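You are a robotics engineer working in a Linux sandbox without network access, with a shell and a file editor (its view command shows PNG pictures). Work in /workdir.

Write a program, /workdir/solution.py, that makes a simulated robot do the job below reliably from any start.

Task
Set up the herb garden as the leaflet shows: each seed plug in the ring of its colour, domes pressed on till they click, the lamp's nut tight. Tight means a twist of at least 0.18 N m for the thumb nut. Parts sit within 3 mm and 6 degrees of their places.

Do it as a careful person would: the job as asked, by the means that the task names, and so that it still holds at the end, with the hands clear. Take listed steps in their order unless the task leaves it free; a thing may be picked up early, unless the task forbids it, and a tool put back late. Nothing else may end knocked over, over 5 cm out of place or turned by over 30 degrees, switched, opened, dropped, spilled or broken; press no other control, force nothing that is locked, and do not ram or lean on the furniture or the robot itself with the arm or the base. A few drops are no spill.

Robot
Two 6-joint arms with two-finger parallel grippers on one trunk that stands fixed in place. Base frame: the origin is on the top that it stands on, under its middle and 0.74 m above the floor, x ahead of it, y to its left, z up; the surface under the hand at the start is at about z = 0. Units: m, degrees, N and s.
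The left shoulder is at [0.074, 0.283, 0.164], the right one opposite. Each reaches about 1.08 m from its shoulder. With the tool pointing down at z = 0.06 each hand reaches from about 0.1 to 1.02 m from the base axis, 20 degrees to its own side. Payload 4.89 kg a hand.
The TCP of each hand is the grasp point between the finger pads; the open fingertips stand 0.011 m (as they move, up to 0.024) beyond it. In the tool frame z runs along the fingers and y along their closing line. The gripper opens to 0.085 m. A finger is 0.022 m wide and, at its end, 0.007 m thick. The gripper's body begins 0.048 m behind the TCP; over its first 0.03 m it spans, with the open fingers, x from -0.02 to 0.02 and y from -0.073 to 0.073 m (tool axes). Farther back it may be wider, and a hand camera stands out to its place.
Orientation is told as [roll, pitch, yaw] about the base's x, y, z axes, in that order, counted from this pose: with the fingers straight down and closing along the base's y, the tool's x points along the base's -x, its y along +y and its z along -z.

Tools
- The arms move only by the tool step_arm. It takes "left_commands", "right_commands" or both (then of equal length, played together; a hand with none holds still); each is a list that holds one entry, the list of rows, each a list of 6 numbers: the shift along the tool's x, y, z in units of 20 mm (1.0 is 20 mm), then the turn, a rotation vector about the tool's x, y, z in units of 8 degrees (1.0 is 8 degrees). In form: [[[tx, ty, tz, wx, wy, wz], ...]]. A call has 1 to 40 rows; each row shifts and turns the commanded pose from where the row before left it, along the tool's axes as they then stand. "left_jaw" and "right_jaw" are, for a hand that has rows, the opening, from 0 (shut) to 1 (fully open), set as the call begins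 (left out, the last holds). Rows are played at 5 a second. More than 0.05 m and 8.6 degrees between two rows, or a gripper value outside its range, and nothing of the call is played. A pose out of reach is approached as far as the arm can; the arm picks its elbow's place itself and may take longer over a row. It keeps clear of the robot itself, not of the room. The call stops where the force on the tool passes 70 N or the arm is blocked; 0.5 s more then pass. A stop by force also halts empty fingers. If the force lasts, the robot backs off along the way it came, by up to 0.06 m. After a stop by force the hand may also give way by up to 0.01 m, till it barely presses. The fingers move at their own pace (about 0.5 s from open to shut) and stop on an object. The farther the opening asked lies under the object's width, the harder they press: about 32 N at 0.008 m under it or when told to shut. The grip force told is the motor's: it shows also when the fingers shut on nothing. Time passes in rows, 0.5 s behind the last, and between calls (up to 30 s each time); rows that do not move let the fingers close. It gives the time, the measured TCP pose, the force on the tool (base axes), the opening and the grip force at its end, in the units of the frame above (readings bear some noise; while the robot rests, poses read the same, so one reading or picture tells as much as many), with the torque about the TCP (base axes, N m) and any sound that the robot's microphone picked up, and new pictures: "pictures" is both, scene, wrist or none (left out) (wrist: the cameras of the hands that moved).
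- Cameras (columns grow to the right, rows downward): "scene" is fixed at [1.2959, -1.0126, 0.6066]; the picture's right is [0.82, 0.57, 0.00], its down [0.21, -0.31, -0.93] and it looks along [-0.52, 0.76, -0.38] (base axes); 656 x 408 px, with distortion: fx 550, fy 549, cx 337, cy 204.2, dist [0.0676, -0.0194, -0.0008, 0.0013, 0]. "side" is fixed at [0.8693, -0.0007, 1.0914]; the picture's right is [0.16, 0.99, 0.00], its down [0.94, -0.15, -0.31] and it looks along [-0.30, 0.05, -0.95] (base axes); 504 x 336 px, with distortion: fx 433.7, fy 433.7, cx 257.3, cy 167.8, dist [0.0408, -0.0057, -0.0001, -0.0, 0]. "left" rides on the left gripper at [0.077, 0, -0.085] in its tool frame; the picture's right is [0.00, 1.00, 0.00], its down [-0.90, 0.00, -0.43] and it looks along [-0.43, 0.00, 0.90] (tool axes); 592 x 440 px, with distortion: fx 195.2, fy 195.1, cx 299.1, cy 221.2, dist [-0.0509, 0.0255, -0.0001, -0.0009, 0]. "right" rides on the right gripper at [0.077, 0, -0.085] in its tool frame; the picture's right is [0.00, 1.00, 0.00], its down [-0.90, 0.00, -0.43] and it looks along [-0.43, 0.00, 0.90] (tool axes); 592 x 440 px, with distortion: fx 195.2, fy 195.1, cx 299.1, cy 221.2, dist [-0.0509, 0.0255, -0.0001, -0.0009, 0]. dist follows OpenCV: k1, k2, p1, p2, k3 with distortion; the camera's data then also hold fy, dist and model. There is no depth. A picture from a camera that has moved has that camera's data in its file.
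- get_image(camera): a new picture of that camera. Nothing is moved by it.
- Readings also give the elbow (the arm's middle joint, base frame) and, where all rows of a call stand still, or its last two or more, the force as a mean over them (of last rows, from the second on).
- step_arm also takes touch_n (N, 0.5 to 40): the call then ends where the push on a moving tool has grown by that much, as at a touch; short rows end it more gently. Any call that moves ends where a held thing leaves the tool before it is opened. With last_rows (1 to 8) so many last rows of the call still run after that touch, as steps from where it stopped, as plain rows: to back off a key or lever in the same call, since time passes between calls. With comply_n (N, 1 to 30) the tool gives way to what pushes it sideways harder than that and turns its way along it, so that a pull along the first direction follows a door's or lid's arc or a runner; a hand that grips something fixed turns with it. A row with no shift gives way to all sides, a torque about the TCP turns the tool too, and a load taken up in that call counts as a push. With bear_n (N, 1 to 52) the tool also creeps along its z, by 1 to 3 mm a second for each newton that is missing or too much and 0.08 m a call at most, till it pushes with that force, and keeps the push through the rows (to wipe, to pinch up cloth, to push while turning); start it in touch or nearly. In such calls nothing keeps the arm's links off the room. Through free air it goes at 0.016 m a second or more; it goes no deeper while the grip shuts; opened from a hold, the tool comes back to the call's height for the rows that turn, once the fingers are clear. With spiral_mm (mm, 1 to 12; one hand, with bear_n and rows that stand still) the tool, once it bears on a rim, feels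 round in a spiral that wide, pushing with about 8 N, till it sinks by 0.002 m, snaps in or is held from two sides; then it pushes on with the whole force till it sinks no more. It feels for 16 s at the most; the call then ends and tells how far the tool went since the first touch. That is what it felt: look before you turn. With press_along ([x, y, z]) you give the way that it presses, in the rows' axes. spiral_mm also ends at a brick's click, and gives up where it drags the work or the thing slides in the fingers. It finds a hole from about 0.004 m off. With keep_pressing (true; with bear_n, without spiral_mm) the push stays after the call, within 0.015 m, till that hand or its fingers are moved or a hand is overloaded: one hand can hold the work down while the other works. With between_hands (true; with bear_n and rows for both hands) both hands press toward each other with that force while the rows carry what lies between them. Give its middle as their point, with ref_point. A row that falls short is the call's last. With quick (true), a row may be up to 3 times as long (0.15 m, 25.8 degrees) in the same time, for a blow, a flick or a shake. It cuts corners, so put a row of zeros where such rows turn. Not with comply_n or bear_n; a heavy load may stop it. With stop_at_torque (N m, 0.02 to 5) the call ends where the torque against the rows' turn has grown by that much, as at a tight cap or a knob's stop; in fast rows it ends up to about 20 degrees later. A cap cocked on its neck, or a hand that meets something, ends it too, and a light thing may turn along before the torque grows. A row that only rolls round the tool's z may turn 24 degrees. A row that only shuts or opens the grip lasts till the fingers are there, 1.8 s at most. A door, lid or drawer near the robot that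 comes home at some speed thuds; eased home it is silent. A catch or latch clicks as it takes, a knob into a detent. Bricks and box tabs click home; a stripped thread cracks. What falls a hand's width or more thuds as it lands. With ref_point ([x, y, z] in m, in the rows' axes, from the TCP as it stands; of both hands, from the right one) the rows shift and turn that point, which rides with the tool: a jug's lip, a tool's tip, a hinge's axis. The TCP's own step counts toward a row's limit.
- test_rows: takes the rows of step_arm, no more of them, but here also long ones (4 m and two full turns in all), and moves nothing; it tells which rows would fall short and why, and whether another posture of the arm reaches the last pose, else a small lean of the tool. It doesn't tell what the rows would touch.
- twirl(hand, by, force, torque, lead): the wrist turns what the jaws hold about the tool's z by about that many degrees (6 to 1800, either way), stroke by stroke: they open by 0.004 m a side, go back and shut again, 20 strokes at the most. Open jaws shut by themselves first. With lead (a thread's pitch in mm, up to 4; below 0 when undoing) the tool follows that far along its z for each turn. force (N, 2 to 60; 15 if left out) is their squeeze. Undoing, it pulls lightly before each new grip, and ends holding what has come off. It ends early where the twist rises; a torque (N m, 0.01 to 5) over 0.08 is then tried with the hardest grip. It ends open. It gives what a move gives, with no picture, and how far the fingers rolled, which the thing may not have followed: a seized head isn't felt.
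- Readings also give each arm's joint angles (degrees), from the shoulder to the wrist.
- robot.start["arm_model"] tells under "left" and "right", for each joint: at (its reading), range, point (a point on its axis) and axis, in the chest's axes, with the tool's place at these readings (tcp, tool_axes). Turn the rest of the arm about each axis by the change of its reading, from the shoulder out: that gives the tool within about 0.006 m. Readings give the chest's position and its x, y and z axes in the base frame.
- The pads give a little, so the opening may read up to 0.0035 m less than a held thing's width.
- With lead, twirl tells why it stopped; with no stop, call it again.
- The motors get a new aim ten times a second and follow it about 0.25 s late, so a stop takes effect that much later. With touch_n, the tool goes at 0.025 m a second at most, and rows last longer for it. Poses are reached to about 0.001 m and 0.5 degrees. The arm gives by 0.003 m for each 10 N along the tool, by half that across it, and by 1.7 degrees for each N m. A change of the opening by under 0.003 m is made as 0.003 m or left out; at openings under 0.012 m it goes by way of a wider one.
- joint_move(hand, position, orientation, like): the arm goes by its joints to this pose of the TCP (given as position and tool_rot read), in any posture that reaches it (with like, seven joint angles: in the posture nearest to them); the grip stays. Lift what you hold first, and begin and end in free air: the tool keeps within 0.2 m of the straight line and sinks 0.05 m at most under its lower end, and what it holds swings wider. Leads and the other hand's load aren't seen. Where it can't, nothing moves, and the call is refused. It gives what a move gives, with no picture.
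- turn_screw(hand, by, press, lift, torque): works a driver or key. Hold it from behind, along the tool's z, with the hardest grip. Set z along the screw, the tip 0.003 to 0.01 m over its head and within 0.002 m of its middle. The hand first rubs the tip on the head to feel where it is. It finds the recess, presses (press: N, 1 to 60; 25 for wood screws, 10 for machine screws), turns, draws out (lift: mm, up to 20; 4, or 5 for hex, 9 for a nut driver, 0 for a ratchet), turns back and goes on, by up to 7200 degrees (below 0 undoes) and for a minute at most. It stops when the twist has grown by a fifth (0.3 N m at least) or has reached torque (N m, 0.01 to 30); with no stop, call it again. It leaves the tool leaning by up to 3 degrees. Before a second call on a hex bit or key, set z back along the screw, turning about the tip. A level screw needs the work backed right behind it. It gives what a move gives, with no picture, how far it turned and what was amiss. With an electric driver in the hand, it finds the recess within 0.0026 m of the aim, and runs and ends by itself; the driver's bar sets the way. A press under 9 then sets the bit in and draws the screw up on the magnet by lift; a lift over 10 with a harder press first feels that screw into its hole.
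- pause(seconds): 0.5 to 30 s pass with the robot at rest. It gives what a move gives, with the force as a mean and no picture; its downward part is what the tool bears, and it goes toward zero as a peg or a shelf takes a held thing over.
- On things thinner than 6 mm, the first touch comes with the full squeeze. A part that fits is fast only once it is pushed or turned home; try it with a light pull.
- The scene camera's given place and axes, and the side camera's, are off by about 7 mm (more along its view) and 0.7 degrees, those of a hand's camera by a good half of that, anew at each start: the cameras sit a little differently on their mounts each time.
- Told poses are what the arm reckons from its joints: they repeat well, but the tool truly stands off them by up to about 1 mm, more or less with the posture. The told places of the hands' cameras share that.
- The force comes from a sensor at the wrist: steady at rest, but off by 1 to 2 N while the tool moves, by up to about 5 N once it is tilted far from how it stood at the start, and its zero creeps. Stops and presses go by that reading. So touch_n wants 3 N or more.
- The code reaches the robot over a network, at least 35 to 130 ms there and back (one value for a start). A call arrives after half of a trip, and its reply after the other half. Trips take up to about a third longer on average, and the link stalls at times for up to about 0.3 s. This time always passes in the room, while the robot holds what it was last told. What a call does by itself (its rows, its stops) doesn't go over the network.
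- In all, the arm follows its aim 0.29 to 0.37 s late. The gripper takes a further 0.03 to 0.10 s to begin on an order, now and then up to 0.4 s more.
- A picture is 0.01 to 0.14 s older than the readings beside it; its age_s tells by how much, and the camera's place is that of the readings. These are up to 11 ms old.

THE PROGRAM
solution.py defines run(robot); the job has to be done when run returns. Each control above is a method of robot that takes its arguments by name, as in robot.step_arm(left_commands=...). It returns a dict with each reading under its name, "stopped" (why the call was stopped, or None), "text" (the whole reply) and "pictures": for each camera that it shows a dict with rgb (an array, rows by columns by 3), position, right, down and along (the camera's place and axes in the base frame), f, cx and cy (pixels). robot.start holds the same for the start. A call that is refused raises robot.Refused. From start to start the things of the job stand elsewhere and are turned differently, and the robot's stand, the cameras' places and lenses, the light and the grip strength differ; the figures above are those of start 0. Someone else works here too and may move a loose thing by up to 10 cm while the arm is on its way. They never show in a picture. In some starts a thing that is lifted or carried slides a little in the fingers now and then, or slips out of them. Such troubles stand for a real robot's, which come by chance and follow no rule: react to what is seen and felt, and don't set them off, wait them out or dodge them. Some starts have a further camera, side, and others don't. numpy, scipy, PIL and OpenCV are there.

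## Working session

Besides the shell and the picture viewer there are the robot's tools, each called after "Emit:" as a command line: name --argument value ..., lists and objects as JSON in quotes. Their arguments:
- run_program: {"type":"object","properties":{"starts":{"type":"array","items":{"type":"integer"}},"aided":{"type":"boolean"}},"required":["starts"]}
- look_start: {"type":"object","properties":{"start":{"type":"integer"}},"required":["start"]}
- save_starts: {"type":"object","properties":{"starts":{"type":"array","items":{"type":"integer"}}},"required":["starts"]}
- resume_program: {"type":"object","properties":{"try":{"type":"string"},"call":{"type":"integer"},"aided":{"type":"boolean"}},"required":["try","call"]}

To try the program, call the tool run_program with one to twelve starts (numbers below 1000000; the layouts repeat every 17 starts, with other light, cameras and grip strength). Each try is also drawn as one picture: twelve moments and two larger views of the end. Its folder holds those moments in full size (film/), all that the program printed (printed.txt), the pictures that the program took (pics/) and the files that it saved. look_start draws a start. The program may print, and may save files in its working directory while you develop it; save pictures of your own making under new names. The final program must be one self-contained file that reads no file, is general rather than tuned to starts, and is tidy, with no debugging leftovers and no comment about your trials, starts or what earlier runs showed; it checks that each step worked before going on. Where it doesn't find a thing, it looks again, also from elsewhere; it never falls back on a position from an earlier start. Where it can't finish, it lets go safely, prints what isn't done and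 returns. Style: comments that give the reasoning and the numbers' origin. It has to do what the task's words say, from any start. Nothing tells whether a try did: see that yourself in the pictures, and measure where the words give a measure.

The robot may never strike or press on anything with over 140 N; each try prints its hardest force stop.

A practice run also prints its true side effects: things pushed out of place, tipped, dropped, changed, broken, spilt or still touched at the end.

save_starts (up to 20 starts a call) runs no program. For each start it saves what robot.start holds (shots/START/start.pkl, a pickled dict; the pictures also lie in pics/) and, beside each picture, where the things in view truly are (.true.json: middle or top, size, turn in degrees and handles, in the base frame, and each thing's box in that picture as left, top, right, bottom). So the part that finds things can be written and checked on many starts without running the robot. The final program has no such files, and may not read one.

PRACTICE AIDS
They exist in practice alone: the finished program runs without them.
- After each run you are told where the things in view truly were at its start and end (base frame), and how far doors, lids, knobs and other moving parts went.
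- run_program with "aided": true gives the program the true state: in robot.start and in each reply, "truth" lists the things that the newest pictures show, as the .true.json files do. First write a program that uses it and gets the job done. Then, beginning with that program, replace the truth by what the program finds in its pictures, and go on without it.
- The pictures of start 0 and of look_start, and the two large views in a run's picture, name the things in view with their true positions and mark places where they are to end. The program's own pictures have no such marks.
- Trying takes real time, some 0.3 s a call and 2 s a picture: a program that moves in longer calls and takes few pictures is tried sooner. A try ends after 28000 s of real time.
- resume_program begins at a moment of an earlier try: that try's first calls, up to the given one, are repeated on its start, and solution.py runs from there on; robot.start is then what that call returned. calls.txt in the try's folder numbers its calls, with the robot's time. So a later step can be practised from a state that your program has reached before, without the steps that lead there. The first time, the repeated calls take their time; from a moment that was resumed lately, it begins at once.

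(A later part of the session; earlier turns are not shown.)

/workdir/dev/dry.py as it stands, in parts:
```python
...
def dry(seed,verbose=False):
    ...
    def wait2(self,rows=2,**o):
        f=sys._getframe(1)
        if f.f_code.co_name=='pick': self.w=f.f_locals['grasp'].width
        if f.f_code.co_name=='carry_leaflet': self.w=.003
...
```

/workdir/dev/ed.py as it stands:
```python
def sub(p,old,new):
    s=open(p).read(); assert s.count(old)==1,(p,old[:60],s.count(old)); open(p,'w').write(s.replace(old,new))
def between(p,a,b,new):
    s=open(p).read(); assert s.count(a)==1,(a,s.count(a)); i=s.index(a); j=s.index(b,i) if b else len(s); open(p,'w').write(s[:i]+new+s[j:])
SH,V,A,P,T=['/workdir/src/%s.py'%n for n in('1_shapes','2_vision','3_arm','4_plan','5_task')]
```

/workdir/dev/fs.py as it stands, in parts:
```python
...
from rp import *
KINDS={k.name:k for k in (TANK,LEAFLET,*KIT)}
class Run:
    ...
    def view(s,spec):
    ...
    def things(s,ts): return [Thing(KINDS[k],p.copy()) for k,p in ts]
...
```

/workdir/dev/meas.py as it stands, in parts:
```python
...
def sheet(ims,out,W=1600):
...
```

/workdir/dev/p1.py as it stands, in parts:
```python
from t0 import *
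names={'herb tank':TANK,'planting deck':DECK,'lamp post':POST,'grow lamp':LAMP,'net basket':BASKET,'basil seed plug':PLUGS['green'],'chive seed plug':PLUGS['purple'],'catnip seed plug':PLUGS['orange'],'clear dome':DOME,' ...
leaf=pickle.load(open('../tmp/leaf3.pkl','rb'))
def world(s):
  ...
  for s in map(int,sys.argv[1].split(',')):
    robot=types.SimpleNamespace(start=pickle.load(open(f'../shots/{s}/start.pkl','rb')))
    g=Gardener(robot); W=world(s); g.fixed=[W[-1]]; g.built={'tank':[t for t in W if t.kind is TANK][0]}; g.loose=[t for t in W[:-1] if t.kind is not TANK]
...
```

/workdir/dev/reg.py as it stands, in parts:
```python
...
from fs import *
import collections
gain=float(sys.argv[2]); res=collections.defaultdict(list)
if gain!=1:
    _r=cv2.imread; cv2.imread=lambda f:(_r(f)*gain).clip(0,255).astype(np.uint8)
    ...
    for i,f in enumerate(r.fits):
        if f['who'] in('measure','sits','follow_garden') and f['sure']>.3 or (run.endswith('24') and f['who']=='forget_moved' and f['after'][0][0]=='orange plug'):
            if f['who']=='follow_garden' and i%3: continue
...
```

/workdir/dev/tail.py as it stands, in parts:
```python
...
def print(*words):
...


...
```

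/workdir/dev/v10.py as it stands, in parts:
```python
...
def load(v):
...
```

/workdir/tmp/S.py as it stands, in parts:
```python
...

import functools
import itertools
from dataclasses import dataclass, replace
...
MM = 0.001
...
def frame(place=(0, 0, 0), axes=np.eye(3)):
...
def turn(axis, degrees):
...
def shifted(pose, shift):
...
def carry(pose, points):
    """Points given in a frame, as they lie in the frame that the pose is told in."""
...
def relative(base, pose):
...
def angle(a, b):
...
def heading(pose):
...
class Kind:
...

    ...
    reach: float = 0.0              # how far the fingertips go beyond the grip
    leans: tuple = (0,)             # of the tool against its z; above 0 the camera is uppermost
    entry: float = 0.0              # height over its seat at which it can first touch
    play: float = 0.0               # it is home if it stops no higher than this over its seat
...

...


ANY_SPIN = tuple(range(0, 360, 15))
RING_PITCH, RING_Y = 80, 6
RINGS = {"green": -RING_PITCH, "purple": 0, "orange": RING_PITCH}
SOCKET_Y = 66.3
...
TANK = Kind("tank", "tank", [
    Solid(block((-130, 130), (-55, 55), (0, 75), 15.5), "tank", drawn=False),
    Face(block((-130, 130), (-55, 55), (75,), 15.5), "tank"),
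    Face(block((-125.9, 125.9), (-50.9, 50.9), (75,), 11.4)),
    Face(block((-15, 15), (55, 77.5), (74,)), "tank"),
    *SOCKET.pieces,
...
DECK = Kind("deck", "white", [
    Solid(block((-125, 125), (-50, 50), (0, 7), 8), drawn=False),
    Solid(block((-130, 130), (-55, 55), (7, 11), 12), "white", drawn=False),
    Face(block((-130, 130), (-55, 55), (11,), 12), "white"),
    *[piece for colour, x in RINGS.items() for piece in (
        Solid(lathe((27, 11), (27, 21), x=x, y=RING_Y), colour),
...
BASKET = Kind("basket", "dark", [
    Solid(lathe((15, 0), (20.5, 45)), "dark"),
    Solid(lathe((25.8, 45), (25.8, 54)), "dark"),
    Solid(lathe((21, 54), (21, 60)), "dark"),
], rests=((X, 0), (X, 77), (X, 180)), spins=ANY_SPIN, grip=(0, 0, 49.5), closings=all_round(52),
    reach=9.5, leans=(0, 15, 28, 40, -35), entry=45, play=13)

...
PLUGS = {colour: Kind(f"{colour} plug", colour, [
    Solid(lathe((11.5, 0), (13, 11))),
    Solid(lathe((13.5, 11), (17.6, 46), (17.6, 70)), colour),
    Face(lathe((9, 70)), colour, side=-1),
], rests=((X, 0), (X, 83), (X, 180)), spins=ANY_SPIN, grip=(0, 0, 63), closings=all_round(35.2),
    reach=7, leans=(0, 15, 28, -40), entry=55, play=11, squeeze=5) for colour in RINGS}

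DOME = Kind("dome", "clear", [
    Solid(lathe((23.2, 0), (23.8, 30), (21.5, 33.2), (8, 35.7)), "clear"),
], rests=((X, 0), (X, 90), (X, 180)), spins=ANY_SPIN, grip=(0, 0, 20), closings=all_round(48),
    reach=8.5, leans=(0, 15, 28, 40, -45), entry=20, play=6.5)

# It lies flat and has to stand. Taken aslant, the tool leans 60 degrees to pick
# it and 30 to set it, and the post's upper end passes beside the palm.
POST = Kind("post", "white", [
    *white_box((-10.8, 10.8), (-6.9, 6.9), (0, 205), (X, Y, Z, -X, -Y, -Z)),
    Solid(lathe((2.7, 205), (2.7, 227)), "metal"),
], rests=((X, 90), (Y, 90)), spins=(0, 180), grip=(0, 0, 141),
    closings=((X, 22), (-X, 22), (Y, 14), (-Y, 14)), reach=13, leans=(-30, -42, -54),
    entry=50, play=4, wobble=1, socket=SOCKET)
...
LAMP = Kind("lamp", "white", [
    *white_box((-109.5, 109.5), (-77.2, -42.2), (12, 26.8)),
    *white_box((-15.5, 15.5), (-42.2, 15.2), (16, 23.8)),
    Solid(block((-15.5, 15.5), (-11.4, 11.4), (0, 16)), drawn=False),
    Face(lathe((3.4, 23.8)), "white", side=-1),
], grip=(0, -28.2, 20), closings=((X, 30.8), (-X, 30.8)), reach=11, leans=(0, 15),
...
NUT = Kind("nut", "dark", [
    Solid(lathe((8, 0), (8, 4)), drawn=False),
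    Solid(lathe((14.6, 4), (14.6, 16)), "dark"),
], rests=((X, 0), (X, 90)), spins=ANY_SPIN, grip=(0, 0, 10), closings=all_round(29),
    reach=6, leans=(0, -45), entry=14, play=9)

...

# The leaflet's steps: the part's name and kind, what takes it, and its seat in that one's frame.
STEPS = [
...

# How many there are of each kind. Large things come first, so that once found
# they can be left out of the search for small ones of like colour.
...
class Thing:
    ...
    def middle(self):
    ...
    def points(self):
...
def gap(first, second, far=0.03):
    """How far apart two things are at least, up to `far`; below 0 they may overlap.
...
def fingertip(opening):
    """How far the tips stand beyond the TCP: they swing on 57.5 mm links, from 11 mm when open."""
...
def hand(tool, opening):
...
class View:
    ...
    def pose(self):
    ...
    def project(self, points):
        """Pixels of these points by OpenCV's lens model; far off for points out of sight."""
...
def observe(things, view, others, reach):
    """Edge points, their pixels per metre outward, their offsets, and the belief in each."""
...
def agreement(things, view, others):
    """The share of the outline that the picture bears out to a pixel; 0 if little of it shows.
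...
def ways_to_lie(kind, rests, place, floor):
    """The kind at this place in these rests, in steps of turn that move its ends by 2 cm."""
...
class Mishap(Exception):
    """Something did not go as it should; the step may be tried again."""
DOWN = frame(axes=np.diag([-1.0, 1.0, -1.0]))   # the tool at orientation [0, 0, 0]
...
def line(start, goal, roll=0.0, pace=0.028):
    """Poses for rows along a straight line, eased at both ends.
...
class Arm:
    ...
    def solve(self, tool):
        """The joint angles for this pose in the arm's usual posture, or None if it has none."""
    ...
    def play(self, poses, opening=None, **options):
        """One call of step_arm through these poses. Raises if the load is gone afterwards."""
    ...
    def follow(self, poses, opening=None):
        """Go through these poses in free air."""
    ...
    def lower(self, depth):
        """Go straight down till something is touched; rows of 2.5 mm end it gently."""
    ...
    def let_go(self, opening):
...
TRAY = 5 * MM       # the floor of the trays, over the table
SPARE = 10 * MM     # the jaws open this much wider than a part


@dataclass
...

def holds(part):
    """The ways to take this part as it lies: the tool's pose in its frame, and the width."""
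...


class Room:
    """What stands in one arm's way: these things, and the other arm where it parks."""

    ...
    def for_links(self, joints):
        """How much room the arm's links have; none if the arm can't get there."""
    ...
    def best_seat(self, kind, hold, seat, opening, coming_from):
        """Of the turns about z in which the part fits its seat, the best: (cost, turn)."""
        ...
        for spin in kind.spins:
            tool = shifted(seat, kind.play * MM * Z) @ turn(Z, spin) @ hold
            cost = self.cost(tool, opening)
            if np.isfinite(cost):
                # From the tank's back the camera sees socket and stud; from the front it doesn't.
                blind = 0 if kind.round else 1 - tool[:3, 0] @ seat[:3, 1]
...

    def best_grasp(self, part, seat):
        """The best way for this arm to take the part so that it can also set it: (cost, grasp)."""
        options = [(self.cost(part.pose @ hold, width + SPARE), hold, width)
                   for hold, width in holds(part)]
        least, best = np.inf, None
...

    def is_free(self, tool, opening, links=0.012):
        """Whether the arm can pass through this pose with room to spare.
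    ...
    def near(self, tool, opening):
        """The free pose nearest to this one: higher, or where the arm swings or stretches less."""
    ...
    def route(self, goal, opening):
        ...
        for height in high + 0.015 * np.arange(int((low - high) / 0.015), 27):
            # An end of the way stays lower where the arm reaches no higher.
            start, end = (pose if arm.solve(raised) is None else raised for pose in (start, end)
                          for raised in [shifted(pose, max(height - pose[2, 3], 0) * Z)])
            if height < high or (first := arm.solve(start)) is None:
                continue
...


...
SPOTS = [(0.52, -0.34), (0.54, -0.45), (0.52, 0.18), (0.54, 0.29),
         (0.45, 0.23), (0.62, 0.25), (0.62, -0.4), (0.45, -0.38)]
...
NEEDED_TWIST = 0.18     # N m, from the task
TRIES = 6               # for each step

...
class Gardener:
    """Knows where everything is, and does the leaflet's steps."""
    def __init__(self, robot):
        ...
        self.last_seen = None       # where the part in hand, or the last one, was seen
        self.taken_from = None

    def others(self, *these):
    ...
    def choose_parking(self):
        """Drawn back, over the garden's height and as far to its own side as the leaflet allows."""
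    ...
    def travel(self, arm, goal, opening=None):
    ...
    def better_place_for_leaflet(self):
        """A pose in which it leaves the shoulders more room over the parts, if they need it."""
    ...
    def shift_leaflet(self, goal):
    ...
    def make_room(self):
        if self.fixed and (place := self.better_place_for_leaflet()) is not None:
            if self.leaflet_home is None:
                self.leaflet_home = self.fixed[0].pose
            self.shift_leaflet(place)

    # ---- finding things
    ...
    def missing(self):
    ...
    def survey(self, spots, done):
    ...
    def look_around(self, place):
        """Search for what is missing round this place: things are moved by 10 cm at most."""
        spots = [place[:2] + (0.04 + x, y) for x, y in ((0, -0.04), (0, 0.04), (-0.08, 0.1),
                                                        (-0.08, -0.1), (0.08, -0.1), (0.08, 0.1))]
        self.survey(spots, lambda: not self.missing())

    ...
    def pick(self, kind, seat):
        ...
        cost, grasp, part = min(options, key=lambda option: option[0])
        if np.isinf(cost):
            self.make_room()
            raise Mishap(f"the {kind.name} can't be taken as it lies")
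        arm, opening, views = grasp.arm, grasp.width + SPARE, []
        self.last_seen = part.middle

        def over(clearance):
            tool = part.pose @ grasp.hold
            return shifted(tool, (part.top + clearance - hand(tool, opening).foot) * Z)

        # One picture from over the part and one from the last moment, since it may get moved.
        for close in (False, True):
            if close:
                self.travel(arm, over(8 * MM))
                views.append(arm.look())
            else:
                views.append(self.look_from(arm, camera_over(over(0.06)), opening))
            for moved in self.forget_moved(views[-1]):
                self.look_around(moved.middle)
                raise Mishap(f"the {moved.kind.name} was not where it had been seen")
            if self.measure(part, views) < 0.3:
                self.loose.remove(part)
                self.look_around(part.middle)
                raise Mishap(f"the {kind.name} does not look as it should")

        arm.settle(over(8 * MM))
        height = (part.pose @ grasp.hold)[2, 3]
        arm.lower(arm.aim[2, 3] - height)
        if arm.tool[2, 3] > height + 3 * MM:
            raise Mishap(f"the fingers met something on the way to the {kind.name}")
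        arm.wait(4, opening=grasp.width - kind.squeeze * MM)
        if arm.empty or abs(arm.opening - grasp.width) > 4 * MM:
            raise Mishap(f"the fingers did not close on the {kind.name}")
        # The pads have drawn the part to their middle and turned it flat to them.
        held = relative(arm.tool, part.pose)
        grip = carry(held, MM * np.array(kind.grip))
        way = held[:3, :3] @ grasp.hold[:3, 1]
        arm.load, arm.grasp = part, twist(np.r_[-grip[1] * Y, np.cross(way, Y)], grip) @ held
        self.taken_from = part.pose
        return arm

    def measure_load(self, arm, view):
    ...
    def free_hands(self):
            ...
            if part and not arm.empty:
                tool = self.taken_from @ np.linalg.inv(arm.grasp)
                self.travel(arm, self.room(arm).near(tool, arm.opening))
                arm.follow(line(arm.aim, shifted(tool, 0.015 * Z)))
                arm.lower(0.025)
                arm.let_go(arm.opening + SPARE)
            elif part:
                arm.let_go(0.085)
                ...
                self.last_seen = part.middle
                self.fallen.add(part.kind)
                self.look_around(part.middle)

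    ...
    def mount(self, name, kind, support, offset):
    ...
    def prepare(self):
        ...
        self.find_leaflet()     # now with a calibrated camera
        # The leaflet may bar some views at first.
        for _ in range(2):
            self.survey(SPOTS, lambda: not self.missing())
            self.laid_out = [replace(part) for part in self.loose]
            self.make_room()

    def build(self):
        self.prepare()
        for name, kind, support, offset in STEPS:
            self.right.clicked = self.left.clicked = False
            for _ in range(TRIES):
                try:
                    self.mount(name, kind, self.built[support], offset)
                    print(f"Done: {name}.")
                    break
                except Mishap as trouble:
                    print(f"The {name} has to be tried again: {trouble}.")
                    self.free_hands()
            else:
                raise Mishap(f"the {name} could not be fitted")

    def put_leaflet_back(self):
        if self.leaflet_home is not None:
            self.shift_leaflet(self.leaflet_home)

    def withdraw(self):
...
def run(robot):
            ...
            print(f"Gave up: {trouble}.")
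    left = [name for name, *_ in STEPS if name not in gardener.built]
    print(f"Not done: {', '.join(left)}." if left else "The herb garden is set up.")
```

View /workdir/tmp/a.png

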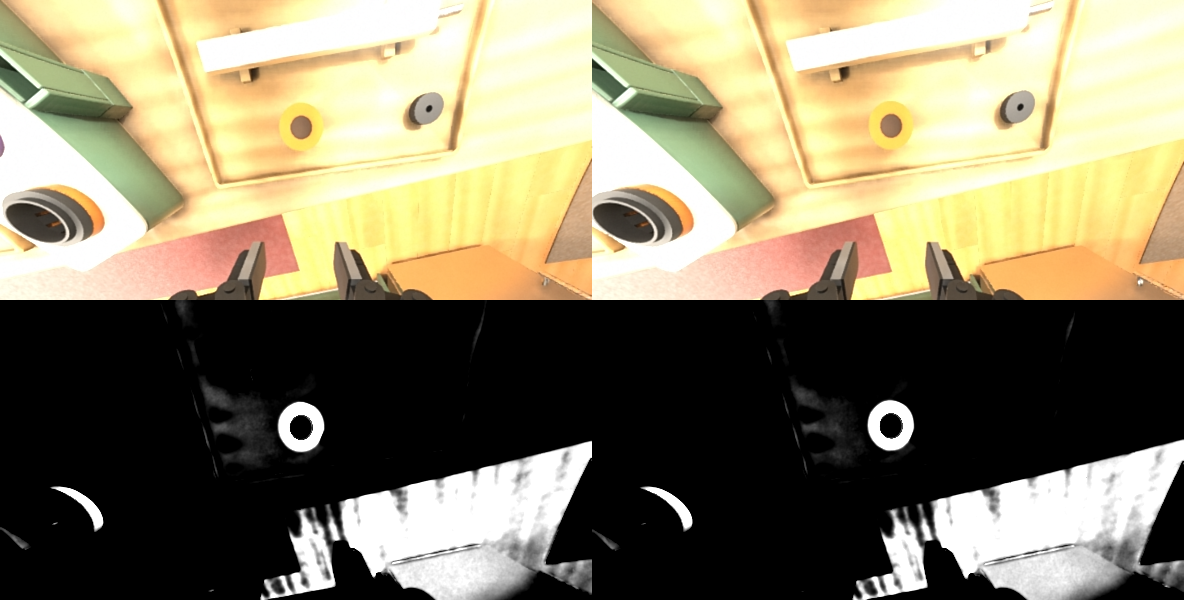

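```bash
cd /workdir/dev; cp -r ../src ../tmp/src_015; python3 - <<'E'
from ed import *
# shapes
sub(SH,'''    leans: tuple = (0,)             # of the tool against its z; above 0 the camera is uppermost
''','''    leans: tuple = (0,)             # of the tool on it when it stands; above 0 the camera is up
''')
sub(SH,'leans=(0, 15, 28, 40, -35), entry=45','leans=(0, 15, 28, 40), entry=45')
sub(SH,'leans=(0, 15, 28, -40), entry=55','leans=(0, 15, 28), entry=55')
sub(SH,'leans=(0, 15, 28, 40, -45), entry=20','leans=(0, 15, 28, 40), entry=20')
sub(SH,'reach=6, leans=(0, -45), entry=14','reach=6, entry=14')
sub(SH,'reach=13, leans=(-30, -42, -54),','reach=13, leans=ASLANT,')
sub(SH,'''# It lies flat and has to stand. Taken aslant, the tool leans 60 degrees to pick
# it and 30 to set it, and the post's upper end passes beside the palm.
''','''# It lies flat and has to stand. Taken aslant, its upper end passes beside the palm.
''')
sub(SH,'''RING_PITCH, RING_Y = 80, 6
''','''# To stand up what lies on its side, the tool shares the quarter turn between picking and setting.
ASLANT = (-30, -42, -54)
RING_PITCH, RING_Y = 80, 6
''')
between(SH,"# The leaflet's steps:","# How many there are",'''# The leaflet's steps. For each part: its name and kind, what takes it, and its seat on that.
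STEPS = [
    [("deck", DECK, "tank", (0, 0, 68))],
    [(f"{colour} basket", BASKET, "deck", (x, RING_Y, -24)) for colour, x in RINGS.items()],
    [(f"{colour} plug", PLUGS[colour], f"{colour} basket", (0, 0, 4)) for colour in RINGS],
    [(f"{colour} dome", DOME, f"{colour} basket", (0, 0, 54)) for colour in RINGS],
    [("post", POST, "tank", (0, SOCKET_Y, 25))],
    [("lamp", LAMP, "post", (0, 0, 189))],
    # The drooping lamp pulls its hole forward of the stud by their play.
    [("thumb nut", NUT, "lamp", (0, 0.7, 24))],
]

''')
# plan
between(P,'def holds(part):','class Room:','''def holds(part, leans=None):
    """The ways to take this part as it lies: the tool's pose in its frame, and the width."""
    kind, standing = part.kind, part.tilt < 45
    leans = leans or (kind.leans if standing else ASLANT)
    for lean, (way, width) in itertools.product(leans, kind.closings):
        axes = np.c_[np.cross(way, -Z), way, -Z] @ turn(Y, lean)[:3, :3]
        # A leaning fingertip, 22 mm wide, reaches lowest with its corner.
        # Across a part's axis, 7 mm beyond it give the pads enough to bear on.
        slant = np.radians(abs(lean))
        depth = (kind.reach - 11 * np.sin(slant)) / np.cos(slant) if standing and slant < 1 else 7
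        beyond = MM * depth - fingertip(width * MM)
        tool = part.pose @ frame(MM * np.array(kind.grip) + beyond * axes[:, 2], axes)
        short = min(part.foot, TRAY) + 1.5 * MM - hand(tool, width * MM).foot
        if angle(tool[:3, 2], -Z) < 66 and abs(tool[2, 1]) < 0.12 and short < 10 * MM:
            yield relative(part.pose, shifted(tool, max(short, 0) * Z)), width * MM


''')
sub(P,'''            tool = shifted(seat, kind.play * MM * Z) @ turn(Z, spin) @ hold
            cost = self.cost(tool, opening)
            if np.isfinite(cost):
''','''            home = seat @ turn(Z, spin) @ hold
            tool = shifted(home, kind.play * MM * Z)
            if hand(home, opening).foot > TRAY and np.isfinite(cost := self.cost(tool, opening)):
''')
sub(P,'def best_grasp(self, part, seat):','def best_grasp(self, part, seat, leans=None):')
sub(P,'for hold, width in holds(part)]','for hold, width in holds(part, leans)]')
# task
sub(T,'''        self.taken_from = None
''','''        self.taken_from = {}        # for each kind, the pose from which one was last lifted
''')
sub(T,'''        """Search for what is missing round this place: things are moved by 10 cm at most."""
''','''        """Search for what is missing round this place: things are moved by 10 cm at most."""
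        self.fallen.update(self.missing())
''')
sub(T,'''        if np.isinf(cost):
            self.make_room()
            raise Mishap(f"the {kind.name} can't be taken as it lies")
        arm, opening, views = grasp.arm, grasp.width + SPARE, []
        self.last_seen = part.middle
''','''        if np.isinf(cost):
            if not self.make_room():
                self.set_aside(part, seat)
            raise Mishap(f"the {kind.name} could not be taken as it lay")
        self.take(part, grasp)
        return grasp.arm

    def set_aside(self, part, seat):
        """Put a part that lies badly where the deck lay, turned so that it can be taken from there."""
        kind, clearing = part.kind, self.taken_from.get(DECK)
        if clearing is None:
            return
        rooms = [self.room(arm, part) for arm in (self.right, self.left)]
        for along in (0.03, -0.06, 0.09):
            place = carry(clearing, along * X)[:2]
            # Only under the deck is the tray known to be bare and flat.
            ways = [way for way in ways_to_lie(kind, kind.rests[:2], place, TRAY)
                    if (abs(carry(relative(clearing, way.pose), kind.points)[:, :2])
                        < DECK.points.max(0)[:2] + 0.01).all()
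                    and all(gap(way, thing) > 0.015 for thing in self.others(part))]
            costs = [min(room.best_grasp(way, seat)[0] for room in rooms) for way in ways]
            for (cost, way), room in itertools.product(
                    sorted(zip(costs, ways), key=lambda pair: pair[0]), rooms):
                grasp = room.best_grasp(part, way.pose, ANY_LEAN)[1] if np.isfinite(cost) else None
                if grasp:
                    self.take(part, grasp)
                    arm = grasp.arm
                    spin = room.best_seat(kind, grasp.hold, way.pose, grasp.width + SPARE, arm.tool)[1]
                    return self.put_down(arm, way.pose @ turn(Z, spin))

    def put_down(self, arm, pose):
        tool = pose @ np.linalg.inv(arm.grasp)
        self.travel(arm, self.room(arm).near(tool, arm.opening))
        arm.follow(line(arm.aim, shifted(tool, 0.015 * Z)))
        arm.lower(0.025)
        arm.let_go(arm.opening + SPARE)

    def take(self, part, grasp):
        """Measure the part from close by and shut the fingers on it."""
        kind, arm, opening, views = part.kind, grasp.arm, grasp.width + SPARE, []
        self.last_seen = part.middle
''')
sub(T,'''        self.taken_from = part.pose
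        return arm
''','''        self.taken_from[kind] = part.pose
''')
sub(T,'''                tool = self.taken_from @ np.linalg.inv(arm.grasp)
                self.travel(arm, self.room(arm).near(tool, arm.opening))
                arm.follow(line(arm.aim, shifted(tool, 0.015 * Z)))
                arm.lower(0.025)
                arm.let_go(arm.opening + SPARE)
''','''                self.put_down(arm, self.taken_from[part.kind])
''')
sub(T,'''                self.fallen.add(part.kind)
                self.look_around(part.middle)''','''                self.look_around(part.middle)''')
sub(T,'''        if self.fixed and (place := self.better_place_for_leaflet()) is not None:
            if self.leaflet_home is None:
                self.leaflet_home = self.fixed[0].pose
            self.shift_leaflet(place)
''','''        """Move the leaflet if that helps; tell whether it was moved."""
        if not self.fixed or (place := self.better_place_for_leaflet()) is None:
            return False
        if self.leaflet_home is None:
            self.leaflet_home = self.fixed[0].pose
        self.shift_leaflet(place)
        return True
''')
sub(T,'''        # The leaflet may bar some views at first.
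        for _ in range(2):
            self.survey(SPOTS, lambda: not self.missing())
''','''        # The leaflet may bar some views at first, or a part may not lie as usual.
        for _ in range(2):
            self.survey(SPOTS, lambda: not self.missing())
            self.fallen.update(self.missing())
''')
between(T,'    def build(self):','    def put_leaflet_back','''    def build(self):
        self.prepare()
        tries = collections.Counter()
        for step in STEPS:
            while left := [job for job in step if job[0] not in self.built]:
                # A plug that has fallen is easier to take once its neighbours are gone.
                name, kind, support, offset = min(left, key=lambda job: job[1] in self.fallen)
                tries[name] += 1
                if tries[name] > TRIES:
                    raise Mishap(f"the {name} could not be fitted")
                try:
                    self.mount(name, kind, self.built[support], offset)
                    self.right.clicked = self.left.clicked = False
                    print(f"Done: {name}.")
                except Mishap as trouble:
                    print(f"The {name} has to be tried again: {trouble}.")
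                    self.free_hands()

''')
sub(T,'left = [name for name, *_ in STEPS if name not in gardener.built]','left = [name for step in STEPS for name, *_ in step if name not in gardener.built]')
sub(T,'TRIES = 6               # for each step','TRIES = 7               # for each part')
sub(SH,'import functools\n','import collections\nimport functools\n')
sub(P,'''SPARE = 10 * MM     # the jaws open this much wider than a part
''','''SPARE = 10 * MM     # the jaws open this much wider than a part
ANY_LEAN = tuple(range(-150, 151, 15))
''')
E
cat > lie.py <<'E'
"""planning for fallen parts in all layouts: lie.py layouts n"""
from p1 import *
import collections
C=collections.Counter()
for s in eval(sys.argv[1]):
    rng=np.random.default_rng(s)
    for case in range(int(sys.argv[2])):
        robot=types.SimpleNamespace(start=pickle.load(open(f'../shots/{s}/start.pkl','rb')))
        g=Gardener(robot); W=world(s); g.fixed=[W[-1]]; g.built={'tank':[t for t in W if t.kind is TANK][0]}; g.loose=[t for t in W[:-1] if t.kind is not TANK]
        g.laid_out=[replace(t) for t in g.loose]
        p=g.better_place_for_leaflet()
        if p is not None: g.fixed[0].pose=p
        g.choose_parking()
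        last,rest=[('orange plug',1),('orange plug',1),('orange basket',1),('orange basket',2),('orange dome',2),('post',0),('post',1),('thumb nut',1)][(case+s)%8]
        for name,kind,sup,off in sum(STEPS,[]):
            seat=g.seat(kind,g.built[sup],off); part=[t for t in g.loose if t.kind is kind][0]
            if name==last: break
            g.taken_from[kind]=part.pose; part.pose=seat; g.loose.remove(part); g.built[name]=part
        for _ in range(500):
            ways=list(ways_to_lie(kind,kind.rests[rest:rest+1],part.middle[:2]+rng.uniform(-.04,.04,2),TRAY)); w=ways[rng.integers(len(ways))]
            if all(gap(w,o)>.004 for o in g.others(part)): part.pose=w.pose; break
        note=[]
        def take(p,gr): gr.arm.grasp=np.linalg.inv(gr.hold); gr.arm.tool=p.pose@gr.hold; note.append('%s tilt %d'%(gr.arm.side[0],angle(gr.arm.tool[:3,2],-Z)))
        def put(arm,pose): part.pose=pose; note.append('-> %d'%part.tilt)
        g.take,g.put_down,g.make_room=take,put,lambda:False; t0=time.time(); ok=False
        for k in range(2):
            try: g.pick(kind,seat); ok=True; break
            except Mishap:
                if not note: break
        print(s,last,rest,'OK' if ok else 'FAIL',note,'%.0fs'%(time.time()-t0),flush=True)
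E
(python3 lie.py 'range(0,8)' 3 > ../tmp/e1.txt 2>&1 & python3 lie.py 'range(8,17)' 3 > ../tmp/e2.txt 2>&1; wait); cat ../tmp/e1.txt ../tmp/e2.txt | sort -k2,4
```

```text
0 orange basket 1 OK ['r tilt 43', '-> 77', 'r tilt 47'] 6s
1 orange basket 1 OK ['r tilt 23'] 1s
10 orange basket 1 OK ['l tilt 23'] 0s
16 orange basket 1 OK ['r tilt 47'] 1s
2 orange basket 1 OK ['r tilt 35'] 1s
8 orange basket 1 OK ['r tilt 23'] 0s
9 orange basket 1 OK ['r tilt 35'] 1s
1 orange basket 2 OK ['r tilt 60', '-> 77', 'r tilt 47'] 8s
10 orange basket 2 OK ['r tilt 60', '-> 77', 'r tilt 47'] 8s
11 orange basket 2 OK ['r tilt 60', '-> 77', 'r tilt 47'] 9s
2 orange basket 2 OK ['r tilt 30', '-> 77', 'r tilt 47'] 10s
3 orange basket 2 OK ['r tilt 60', '-> 77', 'r tilt 47'] 8s
9 orange basket 2 OK ['r tilt 60', '-> 77', 'r tilt 47'] 9s
10 orange dome 2 OK ['r tilt 60', '-> 90', 'r tilt 60'] 7s
11 orange dome 2 OK ['r tilt 60', '-> 90', 'r tilt 60'] 8s
12 orange dome 2 OK ['r tilt 60', '-> 90', 'r tilt 36'] 8s
2 orange dome 2 OK ['r tilt 60', '-> 90', 'r tilt 60'] 8s
3 orange dome 2 OK ['r tilt 60', '-> 90', 'r tilt 60'] 7s
4 orange dome 2 OK ['r tilt 60', '-> 90', 'r tilt 60'] 7s
0 orange plug 1 OK ['l tilt 41'] 1s
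0 orange plug 1 OK ['l tilt 53'] 1s
1 orange plug 1 OK ['l tilt 29'] 1s
14 orange plug 1 OK ['l tilt 29'] 1s
15 orange plug 1 FAIL [] 13s
15 orange plug 1 OK ['l tilt 53'] 1s
16 orange plug 1 OK ['l tilt 29'] 1s
16 orange plug 1 OK ['r tilt 29'] 0s
6 orange plug 1 OK ['l tilt 29'] 1s
7 orange plug 1 OK ['l tilt 29'] 1s
7 orange plug 1 OK ['l tilt 53'] 1s
8 orange plug 1 OK ['l tilt 29'] 0s
8 orange plug 1 OK ['l tilt 53'] 1s
9 orange plug 1 OK ['l tilt 29'] 0s
11 post 0 OK ['l tilt 36'] 0s
12 post 0 OK ['l tilt 36'] 0s
13 post 0 OK ['l tilt 36'] 0s
3 post 0 OK ['r tilt 0', '-> 90', 'r tilt 60'] 1s
4 post 0 OK ['l tilt 36'] 0s
5 post 0 OK ['l tilt 36'] 0s
12 post 1 OK ['r tilt 15', '-> 90', 'l tilt 36'] 1s
13 post 1 OK ['l tilt 48'] 0s
14 post 1 OK ['r tilt 0', '-> 90', 'r tilt 60'] 1s
4 post 1 OK ['l tilt 36'] 0s
5 post 1 OK ['r tilt 0', '-> 90', 'r tilt 48'] 1s
6 post 1 OK ['l tilt 36'] 0s
13 thumb nut 1 OK ['l tilt 36'] 0s
14 thumb nut 1 OK ['l tilt 60'] 1s
15 thumb nut 1 OK ['l tilt 60'] 1s
5 thumb nut 1 OK ['l tilt 60'] 1s
6 thumb nut 1 OK ['l tilt 60'] 1s
7 thumb nut 1 OK ['l tilt 60'] 1s
```

```bash
cd /workdir/dev; sed -i "s/\[(case+s)%8\]/[(case+s)%8 if len(sys.argv)<4 else int(sys.argv[3])]/" lie.py; sed -i "s/print(s,last,rest,'OK' if ok else 'FAIL',note,/print(s,last,rest,'OK' if ok else 'FAIL %s %s'%(desc(part),[(o.kind.name,round(gap(part,o)*1000)) for o in g.others(part) if gap(part,o)<.025]),note,/" lie.py; (python3 lie.py 'range(0,8)' 7 0 > ../tmp/e1.txt 2>&1 & python3 lie.py 'range(8,17)' 7 0 > ../tmp/e2.txt 2>&1; wait); cat ../tmp/e1.txt ../tmp/e2.txt | grep -c OK;  cat ../tmp/e1.txt ../tmp/e2.txt | grep -c -- '->'; cat ../tmp/e1.txt ../tmp/e2.txt | grep -v OK
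```

```text
113
18
0 orange plug 1 FAIL orange plug (597.3 272.7 17.1) yaw 0.0 tilt 83.0 [('post', 4)] [] 13s
4 orange plug 1 FAIL orange plug (610.8 239.0 17.1) yaw -9.2 tilt 83.0 [('post', 11)] [] 13s
5 orange plug 1 FAIL orange plug (597.9 268.7 17.1) yaw 0.0 tilt 83.0 [('post', 5)] [] 15s
12 orange plug 1 FAIL orange plug (565.3 219.3 17.1) yaw -9.2 tilt 83.0 [('post', 12)] [] 12s
13 orange plug 1 FAIL orange plug (567.5 298.3 17.1) yaw -38.4 tilt 83.0 [('post', 8)] [] 12s
15 orange plug 1 FAIL orange plug (575.9 276.9 17.1) yaw 175.4 tilt 83.0 [('post', 13)] [] 15s
```

```bash
cd /workdir/dev; sed -i "s/co_name=='pick'/co_name=='take'/" dry.py; grep -v "{}" ../tmp/dry1.txt | cut -c1-250; python3 - <<'E'
from dry import *
r0=S.Room.route
def route(self,goal,opening):
    try: return r0(self,goal,opening)
    except Mishap:
        a=self.arm; print('FAIL',a.side,a.tool[:3,3].round(3),heading(a.tool@DOWN),a.solve(a.tool),goal[:3,3].round(3),heading(goal@DOWN),a.solve(goal),a.limits.tolist()); traceback.print_stack(limit=5); raise SystemExit
S.Room.route=route
dry(21)
E
```

```text
17 ('dome', [0.04, 0.0]) rows 2010 60s LEAF {'The herb garden is set up.': 1}
18 ('tank', [-0.01, -0.05]) rows 2004 89s LEAF {'The herb garden is set up.': 1}
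19 ('tank', [0.04, -0.02]) rows 1769 180s  {'The herb garden is set up.': 1}
20 ('tank', [-0.04, 0.01]) rows 2047 172s LEAF {'The herb garden is set up.': 1}
21 ('tank', [0.07, -0.02]) rows 247 2s  {'Gave up: the left arm finds no free way.': 2, 'Not done: deck, green basket, purple basket, orange basket, green plug, purple plug, orange plug, green dome, purple dome, orange dome, post, lamp, thumb nut.': 
22 ('tank', [0.01, 0.03]) rows 2031 86s LEAF {'The herb garden is set up.': 1}
23 ('basket', [0.03, 0.03]) rows 2027 107s LEAF {'The herb garden is set up.': 1}
24 ('tank', [-0.06, 0.04]) rows 1992 80s LEAF {'The herb garden is set up.': 1}
25 ('tank', [0.05, 0.0]) rows 2028 69s LEAF {'The herb garden is set up.': 1}
26 ('tank', [0.0, 0.03]) rows 1975 58s LEAF {'The herb garden is set up.': 1}
27 ('green plug', [0.04, 0.04]) rows 2024 53s LEAF {'The herb garden is set up.': 1}
28 ('tank', [-0.04, 0.08]) rows 2068 78s LEAF {'The herb garden is set up.': 1}
29 ('tank', [0.02, 0.02]) rows 2036 78s LEAF {"Looking from elsewhere: the right arm can't get there.": 1, 'The herb garden is set up.': 1}
30 ('tank', [-0.03, 0.02]) rows 2149 76s LEAF {"The post has to be tried again: the post can't be taken as it lies.": 1, 'The herb garden is set up.': 1}
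31 ('tank', [0.05, -0.01]) rows 2039 61s LEAF {'The herb garden is set up.': 1}
32 ('dome', [0.03, -0.05]) rows 2048 54s LEAF {'The herb garden is set up.': 1}
33 ('dome', [0.02, 0.06]) rows 1992 53s LEAF {'The herb garden is set up.': 1}
34 ('basket', [0.02, -0.09]) rows 2024 51s LEAF {'The herb garden is set up.': 1}
35 ('basket', [0.03, -0.09]) rows 2060 51s LEAF {'The herb garden is set up.': 1}
36 ('basket', [0.0, 0.04]) rows 1768 56s  {'The herb garden is set up.': 1}
37 ('tank', [0.02, 0.03]) rows 1995 54s LEAF {'The herb garden is set up.': 1}
38 ('tank', [0.07, 0.04]) rows 1808 54s  {'The herb garden is set up.': 1}
39 ('post', [0.01, -0.04]) rows 2031 56s LEAF {'The herb garden is set up.': 1}
40 ('dome', [0.06, -0.03]) rows 2034 58s LEAF {'The herb garden is set up.': 1}
41 ('dome', [0.06, 0.06]) rows 1980 55s LEAF {'The herb garden is set up.': 1}
42 ('tank', [0.08, -0.01]) rows 241 2s  {'Gave up: the left arm finds no free way.': 2, 'Not done: deck, green basket, purple basket, orange basket, green plug, purple plug, orange plug, green dome, purple dome, orange dome, post, lamp, thumb nut.': 
43 ('basket', [-0.01, 0.05]) rows 2009 58s LEAF {'The herb garden is set up.': 1}
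44 ('tank', [-0.0, 0.06]) rows 2026 60s LEAF {'The herb garden is set up.': 1}
45 ('dome', [0.01, -0.09]) rows 2104 52s LEAF {'The herb garden is set up.': 1}
46 ('tank', [-0.04, 0.03]) rows 2067 53s LEAF {"Looking from elsewhere: the right arm can't get there.": 1, "The post has to be tried again: the post can't be taken as it lies.": 1, 'The herb garden is set up.': 1}
47 ('basket', [0.03, 0.07]) rows 2126 55s LEAF {"The post has to be tried again: the post can't be taken as it lies.": 1, 'The herb garden is set up.': 1}
48 ('nut', [0.05, -0.05]) rows 2036 54s LEAF {'The herb garden is set up.': 1}
49 ('dome', [0.08, 0.01]) rows 2074 51s LEAF {'The herb garden is set up.': 1}
50 ('tank', [-0.02, -0.03]) rows 1998 53s LEAF {'The herb garden is set up.': 1}
FAIL left [ 0.649 -0.105  0.27 ] -90.0 [ 31.96071832  42.42380418  42.52181609  84.94387076  90.0070863  -58.03500782] [0.35 0.45 0.38] 0.0 [-33.26160856 -31.41163062 107.31217847  75.89873276  90.00685483 -33.25746154] [[-170.0, 170.0], [-95.0, 112.0], [2.0, 164.0], [-66.0, 273.0], [-170.0, 170.0], [-175.0, 175.0]]  File "/workdir/tmp/S.py", line 1160, in find_leaflet
    view = self.look_from(arm, pointing_down((0.4, y, 0.42), yaw))
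  File "/workdir/tmp/S.py", line 1151, in look_from
    self.travel(arm, self.room(arm).near(tool, opening or arm.opening), opening)
  File "/workdir/tmp/S.py", line 1146, in travel
    self.park(self.partner(arm))
  File "/workdir/tmp/S.py", line 1137, in park
    arm.follow(self.room(arm).route(arm.parking, arm.opening))
  File "<stdin>", line 6, in route
```

```bash
cd /workdir/dev; python3 - <<'E'
from dry import *
r0=S.Room.route
def route(self,goal,opening):
    try: return r0(self,goal,opening)
    except Mishap:
        a=self.arm
        for h in (.38,.41,.44,.47,.5,.53,.56):
            s=shifted(a.tool,(h-a.tool[2,3])*Z); e=shifted(goal,(h-goal[2,3])*Z)
            js,je=a.solve(s),a.solve(e)
            print(h,js is None,je is None,end=' ')
            if js is None or je is None: print(); continue
            L=line(s,e,a.roll_sign*(je[5]-js[5])); print([(round(self.for_links(a.solve(p))*1000) if a.solve(p) is not None else None) for p in L[::2]],[self.is_free(p,opening) for p in L].count(False))
        raise SystemExit
S.Room.route=route
dry(21)
E
```

```text
0.38 True False 
0.41 True False 
0.44 True False 
0.47 True False 
0.5 True False 
0.53 True False 
0.56 True False 
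```

```bash
cd /workdir/dev; python3 - <<'E'
from dry import *
r0=S.Room.route
def route(self,goal,opening):
    try: return r0(self,goal,opening)
    except Mishap:
        a=self.arm; print([(round(h,3),None if (j:=a.solve(shifted(a.tool,h*Z))) is None else j[2].round()) for h in np.arange(0,.13,.015)])
        for hs,h in ((.27,.38),(.3,.38),(.335,.38),(.35,.38),(.35,.45),(.35,.55)):
            s=shifted(a.tool,(hs-a.tool[2,3])*Z); e=shifted(goal,(h-goal[2,3])*Z)
            js,je=a.solve(s),a.solve(e)
            print(hs,h,js is None,je is None,end=' ')
            if js is None or je is None: print(); continue
            L=line(s,e,a.roll_sign*(je[5]-js[5])); print([(round(self.for_links(a.solve(p))*1000) if a.solve(p) is not None else None) for p in L[::2]],[self.is_free(p,opening) for p in L].count(False))
        raise SystemExit
S.Room.route=route
dry(21)
E
```

```text
[(np.float64(0.0), np.float64(43.0)), (np.float64(0.015), np.float64(40.0)), (np.float64(0.03), np.float64(37.0)), (np.float64(0.045), np.float64(33.0)), (np.float64(0.06), np.float64(29.0)), (np.float64(0.075), np.float64(24.0)), (np.float64(0.09), np.float64(18.0)), (np.float64(0.105), np.float64(8.0)), (np.float64(0.12), None)]
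0.27 0.38 False False [35, 49, 69, 89, 104, 113, 101, 77, 50, 27, 14, 12] 0
0.3 0.38 False False [32, 47, 68, 89, 105, 113, 101, 77, 50, 27, 14, 12] 0
0.335 0.38 False False [25, 43, 67, 89, 105, 113, 101, 77, 50, 27, 14, 12] 0
0.35 0.38 False False [20, 40, 65, 88, 105, 113, 101, 77, 50, 27, 14, 12] 0
0.35 0.45 False False [20, 40, 64, 87, 104, 112, 101, 77, 50, 27, 14, 12] 0
0.35 0.55 False False [20, 37, 60, 83, 100, 109, 107, 85, 59, 35, 18, 12, 12] 0
```

```bash
cd /workdir/dev; python3 - <<'E'
from ed import *
sub(P,'''            # An end of the way stays lower where the arm reaches no higher.
            start, end = (pose if arm.solve(raised) is None else raised for pose in (start, end)
                          for raised in [shifted(pose, max(height - pose[2, 3], 0) * Z)])
''','''            # An end of the way stays lower where the arm can't stretch any higher.
            start, end = (raised if self.for_links(arm.solve(raised)) > links else pose
                          for pose in (start, end)
                          for raised in [shifted(pose, max(height - pose[2, 3], 0) * Z)])
''')
E
(python3 dry.py '[21,46]' > ../tmp/e1.txt 2>&1 & python3 dry.py '[42,47]' > ../tmp/e2.txt 2>&1; wait); cat ../tmp/e1.txt ../tmp/e2.txt; python3 q14.py 015 post | cut -c1-220
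```

```text
21 ('tank', [0.07, -0.02]) rows 2141 62s LEAF {'The thumb nut has to be tried again: the nut could not be taken as it lay.': 1, 'The herb garden is set up.': 1}
46 ('tank', [-0.04, 0.03]) rows 2067 54s LEAF {"Looking from elsewhere: the right arm can't get there.": 1, 'The post has to be tried again: the post could not be taken as it lay.': 1, 'The herb garden is set up.': 1}
42 ('tank', [0.08, -0.01]) rows 2134 63s LEAF {'The thumb nut has to be tried again: the nut could not be taken as it lay.': 1, 'The herb garden is set up.': 1}
47 ('basket', [0.03, 0.07]) rows 2126 56s LEAF {'The post has to be tried again: the post could not be taken as it lay.': 1, 'The herb garden is set up.': 1}
start17: |
start18: #251(-0.6 -1.4 s0.00) 8 #257(-0.3 -1.0 s0.00) 54 |
start21: #271(-0.4 -1.2 s0.14) 37 #283(-0.8 -1.5 s0.08) 41 #297(-0.9 0.4 s0.06) 55 |
start22: #259(-0.3 -0.4 s0.83) 55 |
start23: |
start24: |
start25: #256(-0.7 -0.7 s0.14) 55 |
start26: #250(1.0 -0.3 s0.83) 55 |
start27: #251(-0.2 -0.6 s0.84) 56 |
start28: #256(-0.2 -0.8 s0.02) 56 |
start30: #262(-0.2 -1.0 s0.84) 54 |
start31: #248(-1.0 -0.9 s0.81) 56 |
```

```bash
cd /workdir/dev; cat q14.py; python3 - <<'E'
from fs import *
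ims=[]
for run in ('18','21','25','28','22'):
    r=Run('015_start'+run)
    ids=[i for i,f in enumerate(r.fits) if f['who']=='seat' and f['after'][0][0]=='socket' and len(f['views'])==2][:1]
    for i in ids:
        f=r.fits[i]; T=r.things(f['after']); O=r.things(f['others'])
        for spec in f['views']:
            v=r.view(spec); c=v.project(carry(T[0].pose,np.array([0,.0663,.074]))).astype(int)
            print(run,spec[0],'%.2f'%agreement(T,v,O),len(observe(T,v,O,2)[0]),end=' | ')
            x0,y0=c-30; im=cv2.resize(v.picture['rgb'][y0:y0+60,x0:x0+60],None,fx=5,fy=5,interpolation=cv2.INTER_CUBIC)
            P,_,off,b=observe(T,v,O,2)
            for u,o,bb in zip(v.project(P),off,b): cv2.circle(im,tuple(((u-(x0,y0)+.5)*5).astype(int).tolist()),2,(0,0,255) if bb==1 and abs(o)<1 else (255,0,0),-1)
            ims.append(im)
        print()
sheet(ims,'../tmp/a.png',1250)
E
```

```text
"""attempts per step, with offsets in the tank's frame relative to the last one"""
from fs import *
from sl import tool
import glob,os
for d in sorted(glob.glob('/workdir/runs/%s_start*'%sys.argv[1])):
    run=os.path.basename(d)
    try: r=Run(run)
    except Exception as e: continue
    F=r.fits; out=run[4:]+':'
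    for kind in sys.argv[2].split(','):
        A=[]
        for i,f in enumerate(F):
            if f['who']!='seat' or len(f['views'])<2: continue
            j=max(j for j in range(i) if F[j]['who']=='trial')
            if kind not in F[j]['after'][0][0]: continue
            tank=[F[j] for j in range(i) if F[j]['who']=='follow_garden'][-1]['after'][0][1]
            n=f['n']
            while n<len(r.R.log) and 'touch_n' not in r.R.log[n][1]: n+=1
            if n>=len(r.R.log): continue
            h='left' if 'left_commands' in r.R.log[n][1] else 'right'; m=n; k0=n-1 if r.R.log[n-1][0]!='get_image' else n-2
            while 'touch_n' in r.R.log[m+1][1] or 'bear_n' in r.R.log[m+1][1]: m+=1
            p0,p1=(np.array(r.R.log[k][2][h+'_position']) for k in (k0,m))
            A.append((n,p0,p1,tank,f['sure']))
        for n,p0,p1,tank,s in A:
            out+=' #%d(%.1f %.1f s%.2f) %.0f'%(n,*((p0-A[-1][2])@tank[:3,:3])[:2]*1000,s,(p0-p1)[2]*1000) if kind in('nut','lamp','post') else ' %.0f'%((p0-p1)[2]*1000)
        out+=' |'
    print(out)Traceback (most recent call last):
  File "<stdin>", line 7, in <module>
  File "/workdir/dev/fs.py", line 14, in things
    def things(s,ts): return [Thing(KINDS[k],p.copy()) for k,p in ts]
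                                    ~~~~~^^^
KeyError: 'socket'
```

View /workdir/tmp/a.png

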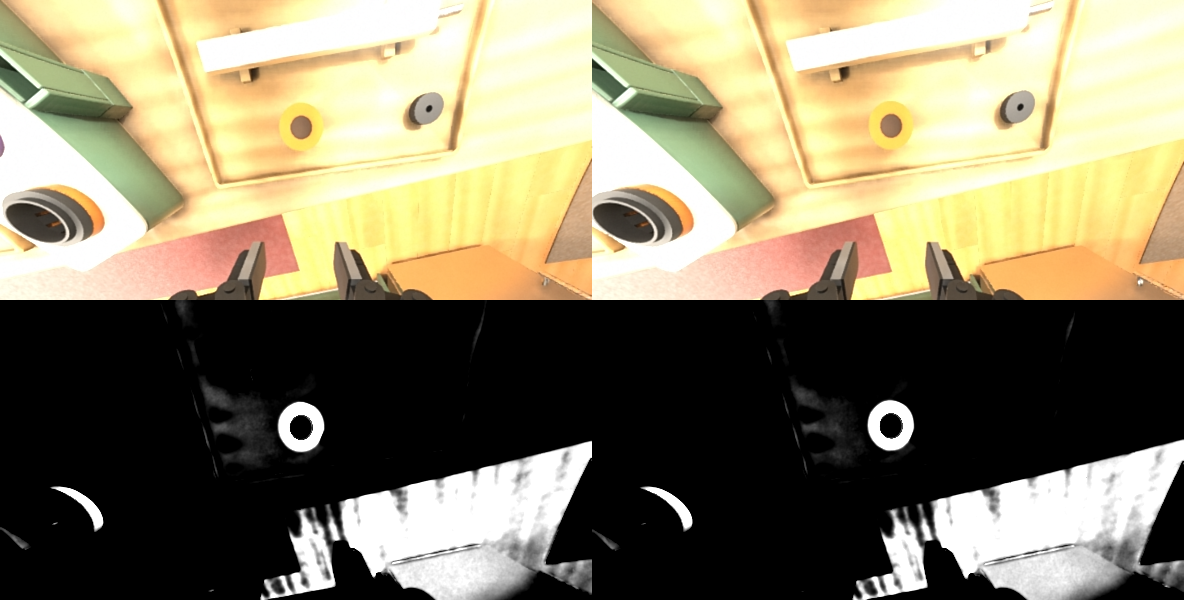

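```bash
cd /workdir/dev; sed -i 's/(TANK,LEAFLET,\*KIT)/(TANK,LEAFLET,SOCKET,*KIT)/' fs.py; cat > so.py <<'E'
from fs import *
ims=[]
for run in sys.argv[1].split(','):
    r=Run(run)
    ids=[i for i,f in enumerate(r.fits) if f['who']=='seat' and f['after'][0][0]=='socket' and len(f['views'])==2][:1]
    for i in ids:
        f=r.fits[i]; T=r.things(f['after']); O=r.things(f['others'])
        for spec in f['views']:
            v=r.view(spec); c=v.project(carry(T[0].pose,np.array([0,.0663,.074]))).astype(int)
            print(run,spec[0],'%.2f'%agreement(T,v,O),len(observe(T,v,O,2)[0]),end=' | ')
            x0,y0=c-30; im=cv2.resize(v.picture['rgb'][y0:y0+60,x0:x0+60],None,fx=5,fy=5,interpolation=cv2.INTER_CUBIC)
            P,_,off,b=observe(T,v,O,2)
            for u,o,bb in zip(v.project(P),off,b): cv2.circle(im,tuple(((u-(x0,y0)+.5)*5).astype(int).tolist()),2,(0,0,255) if bb==1 and abs(o)<1 else (255,0,0),-1)
            ims.append(im)
        print()
sheet(ims,'../tmp/a.png',1250)
E
python3 so.py 015_start18,015_start21,015_start25,015_start28,015_start22,015_start30
```

```text
015_start18 246 0.11 5 | 015_start18 248 0.00 4 | 
015_start21 267 0.14 4 | 015_start21 269 0.23 4 | 
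015_start25 253 0.14 5 | 015_start25 255 0.20 6 | 
015_start28 251 0.12 4 | 015_start28 253 0.02 5 | 
015_start22 256 0.83 12 | 015_start22 258 0.85 13 | 
015_start30 257 0.84 12 | 015_start30 259 0.88 13 | 
```

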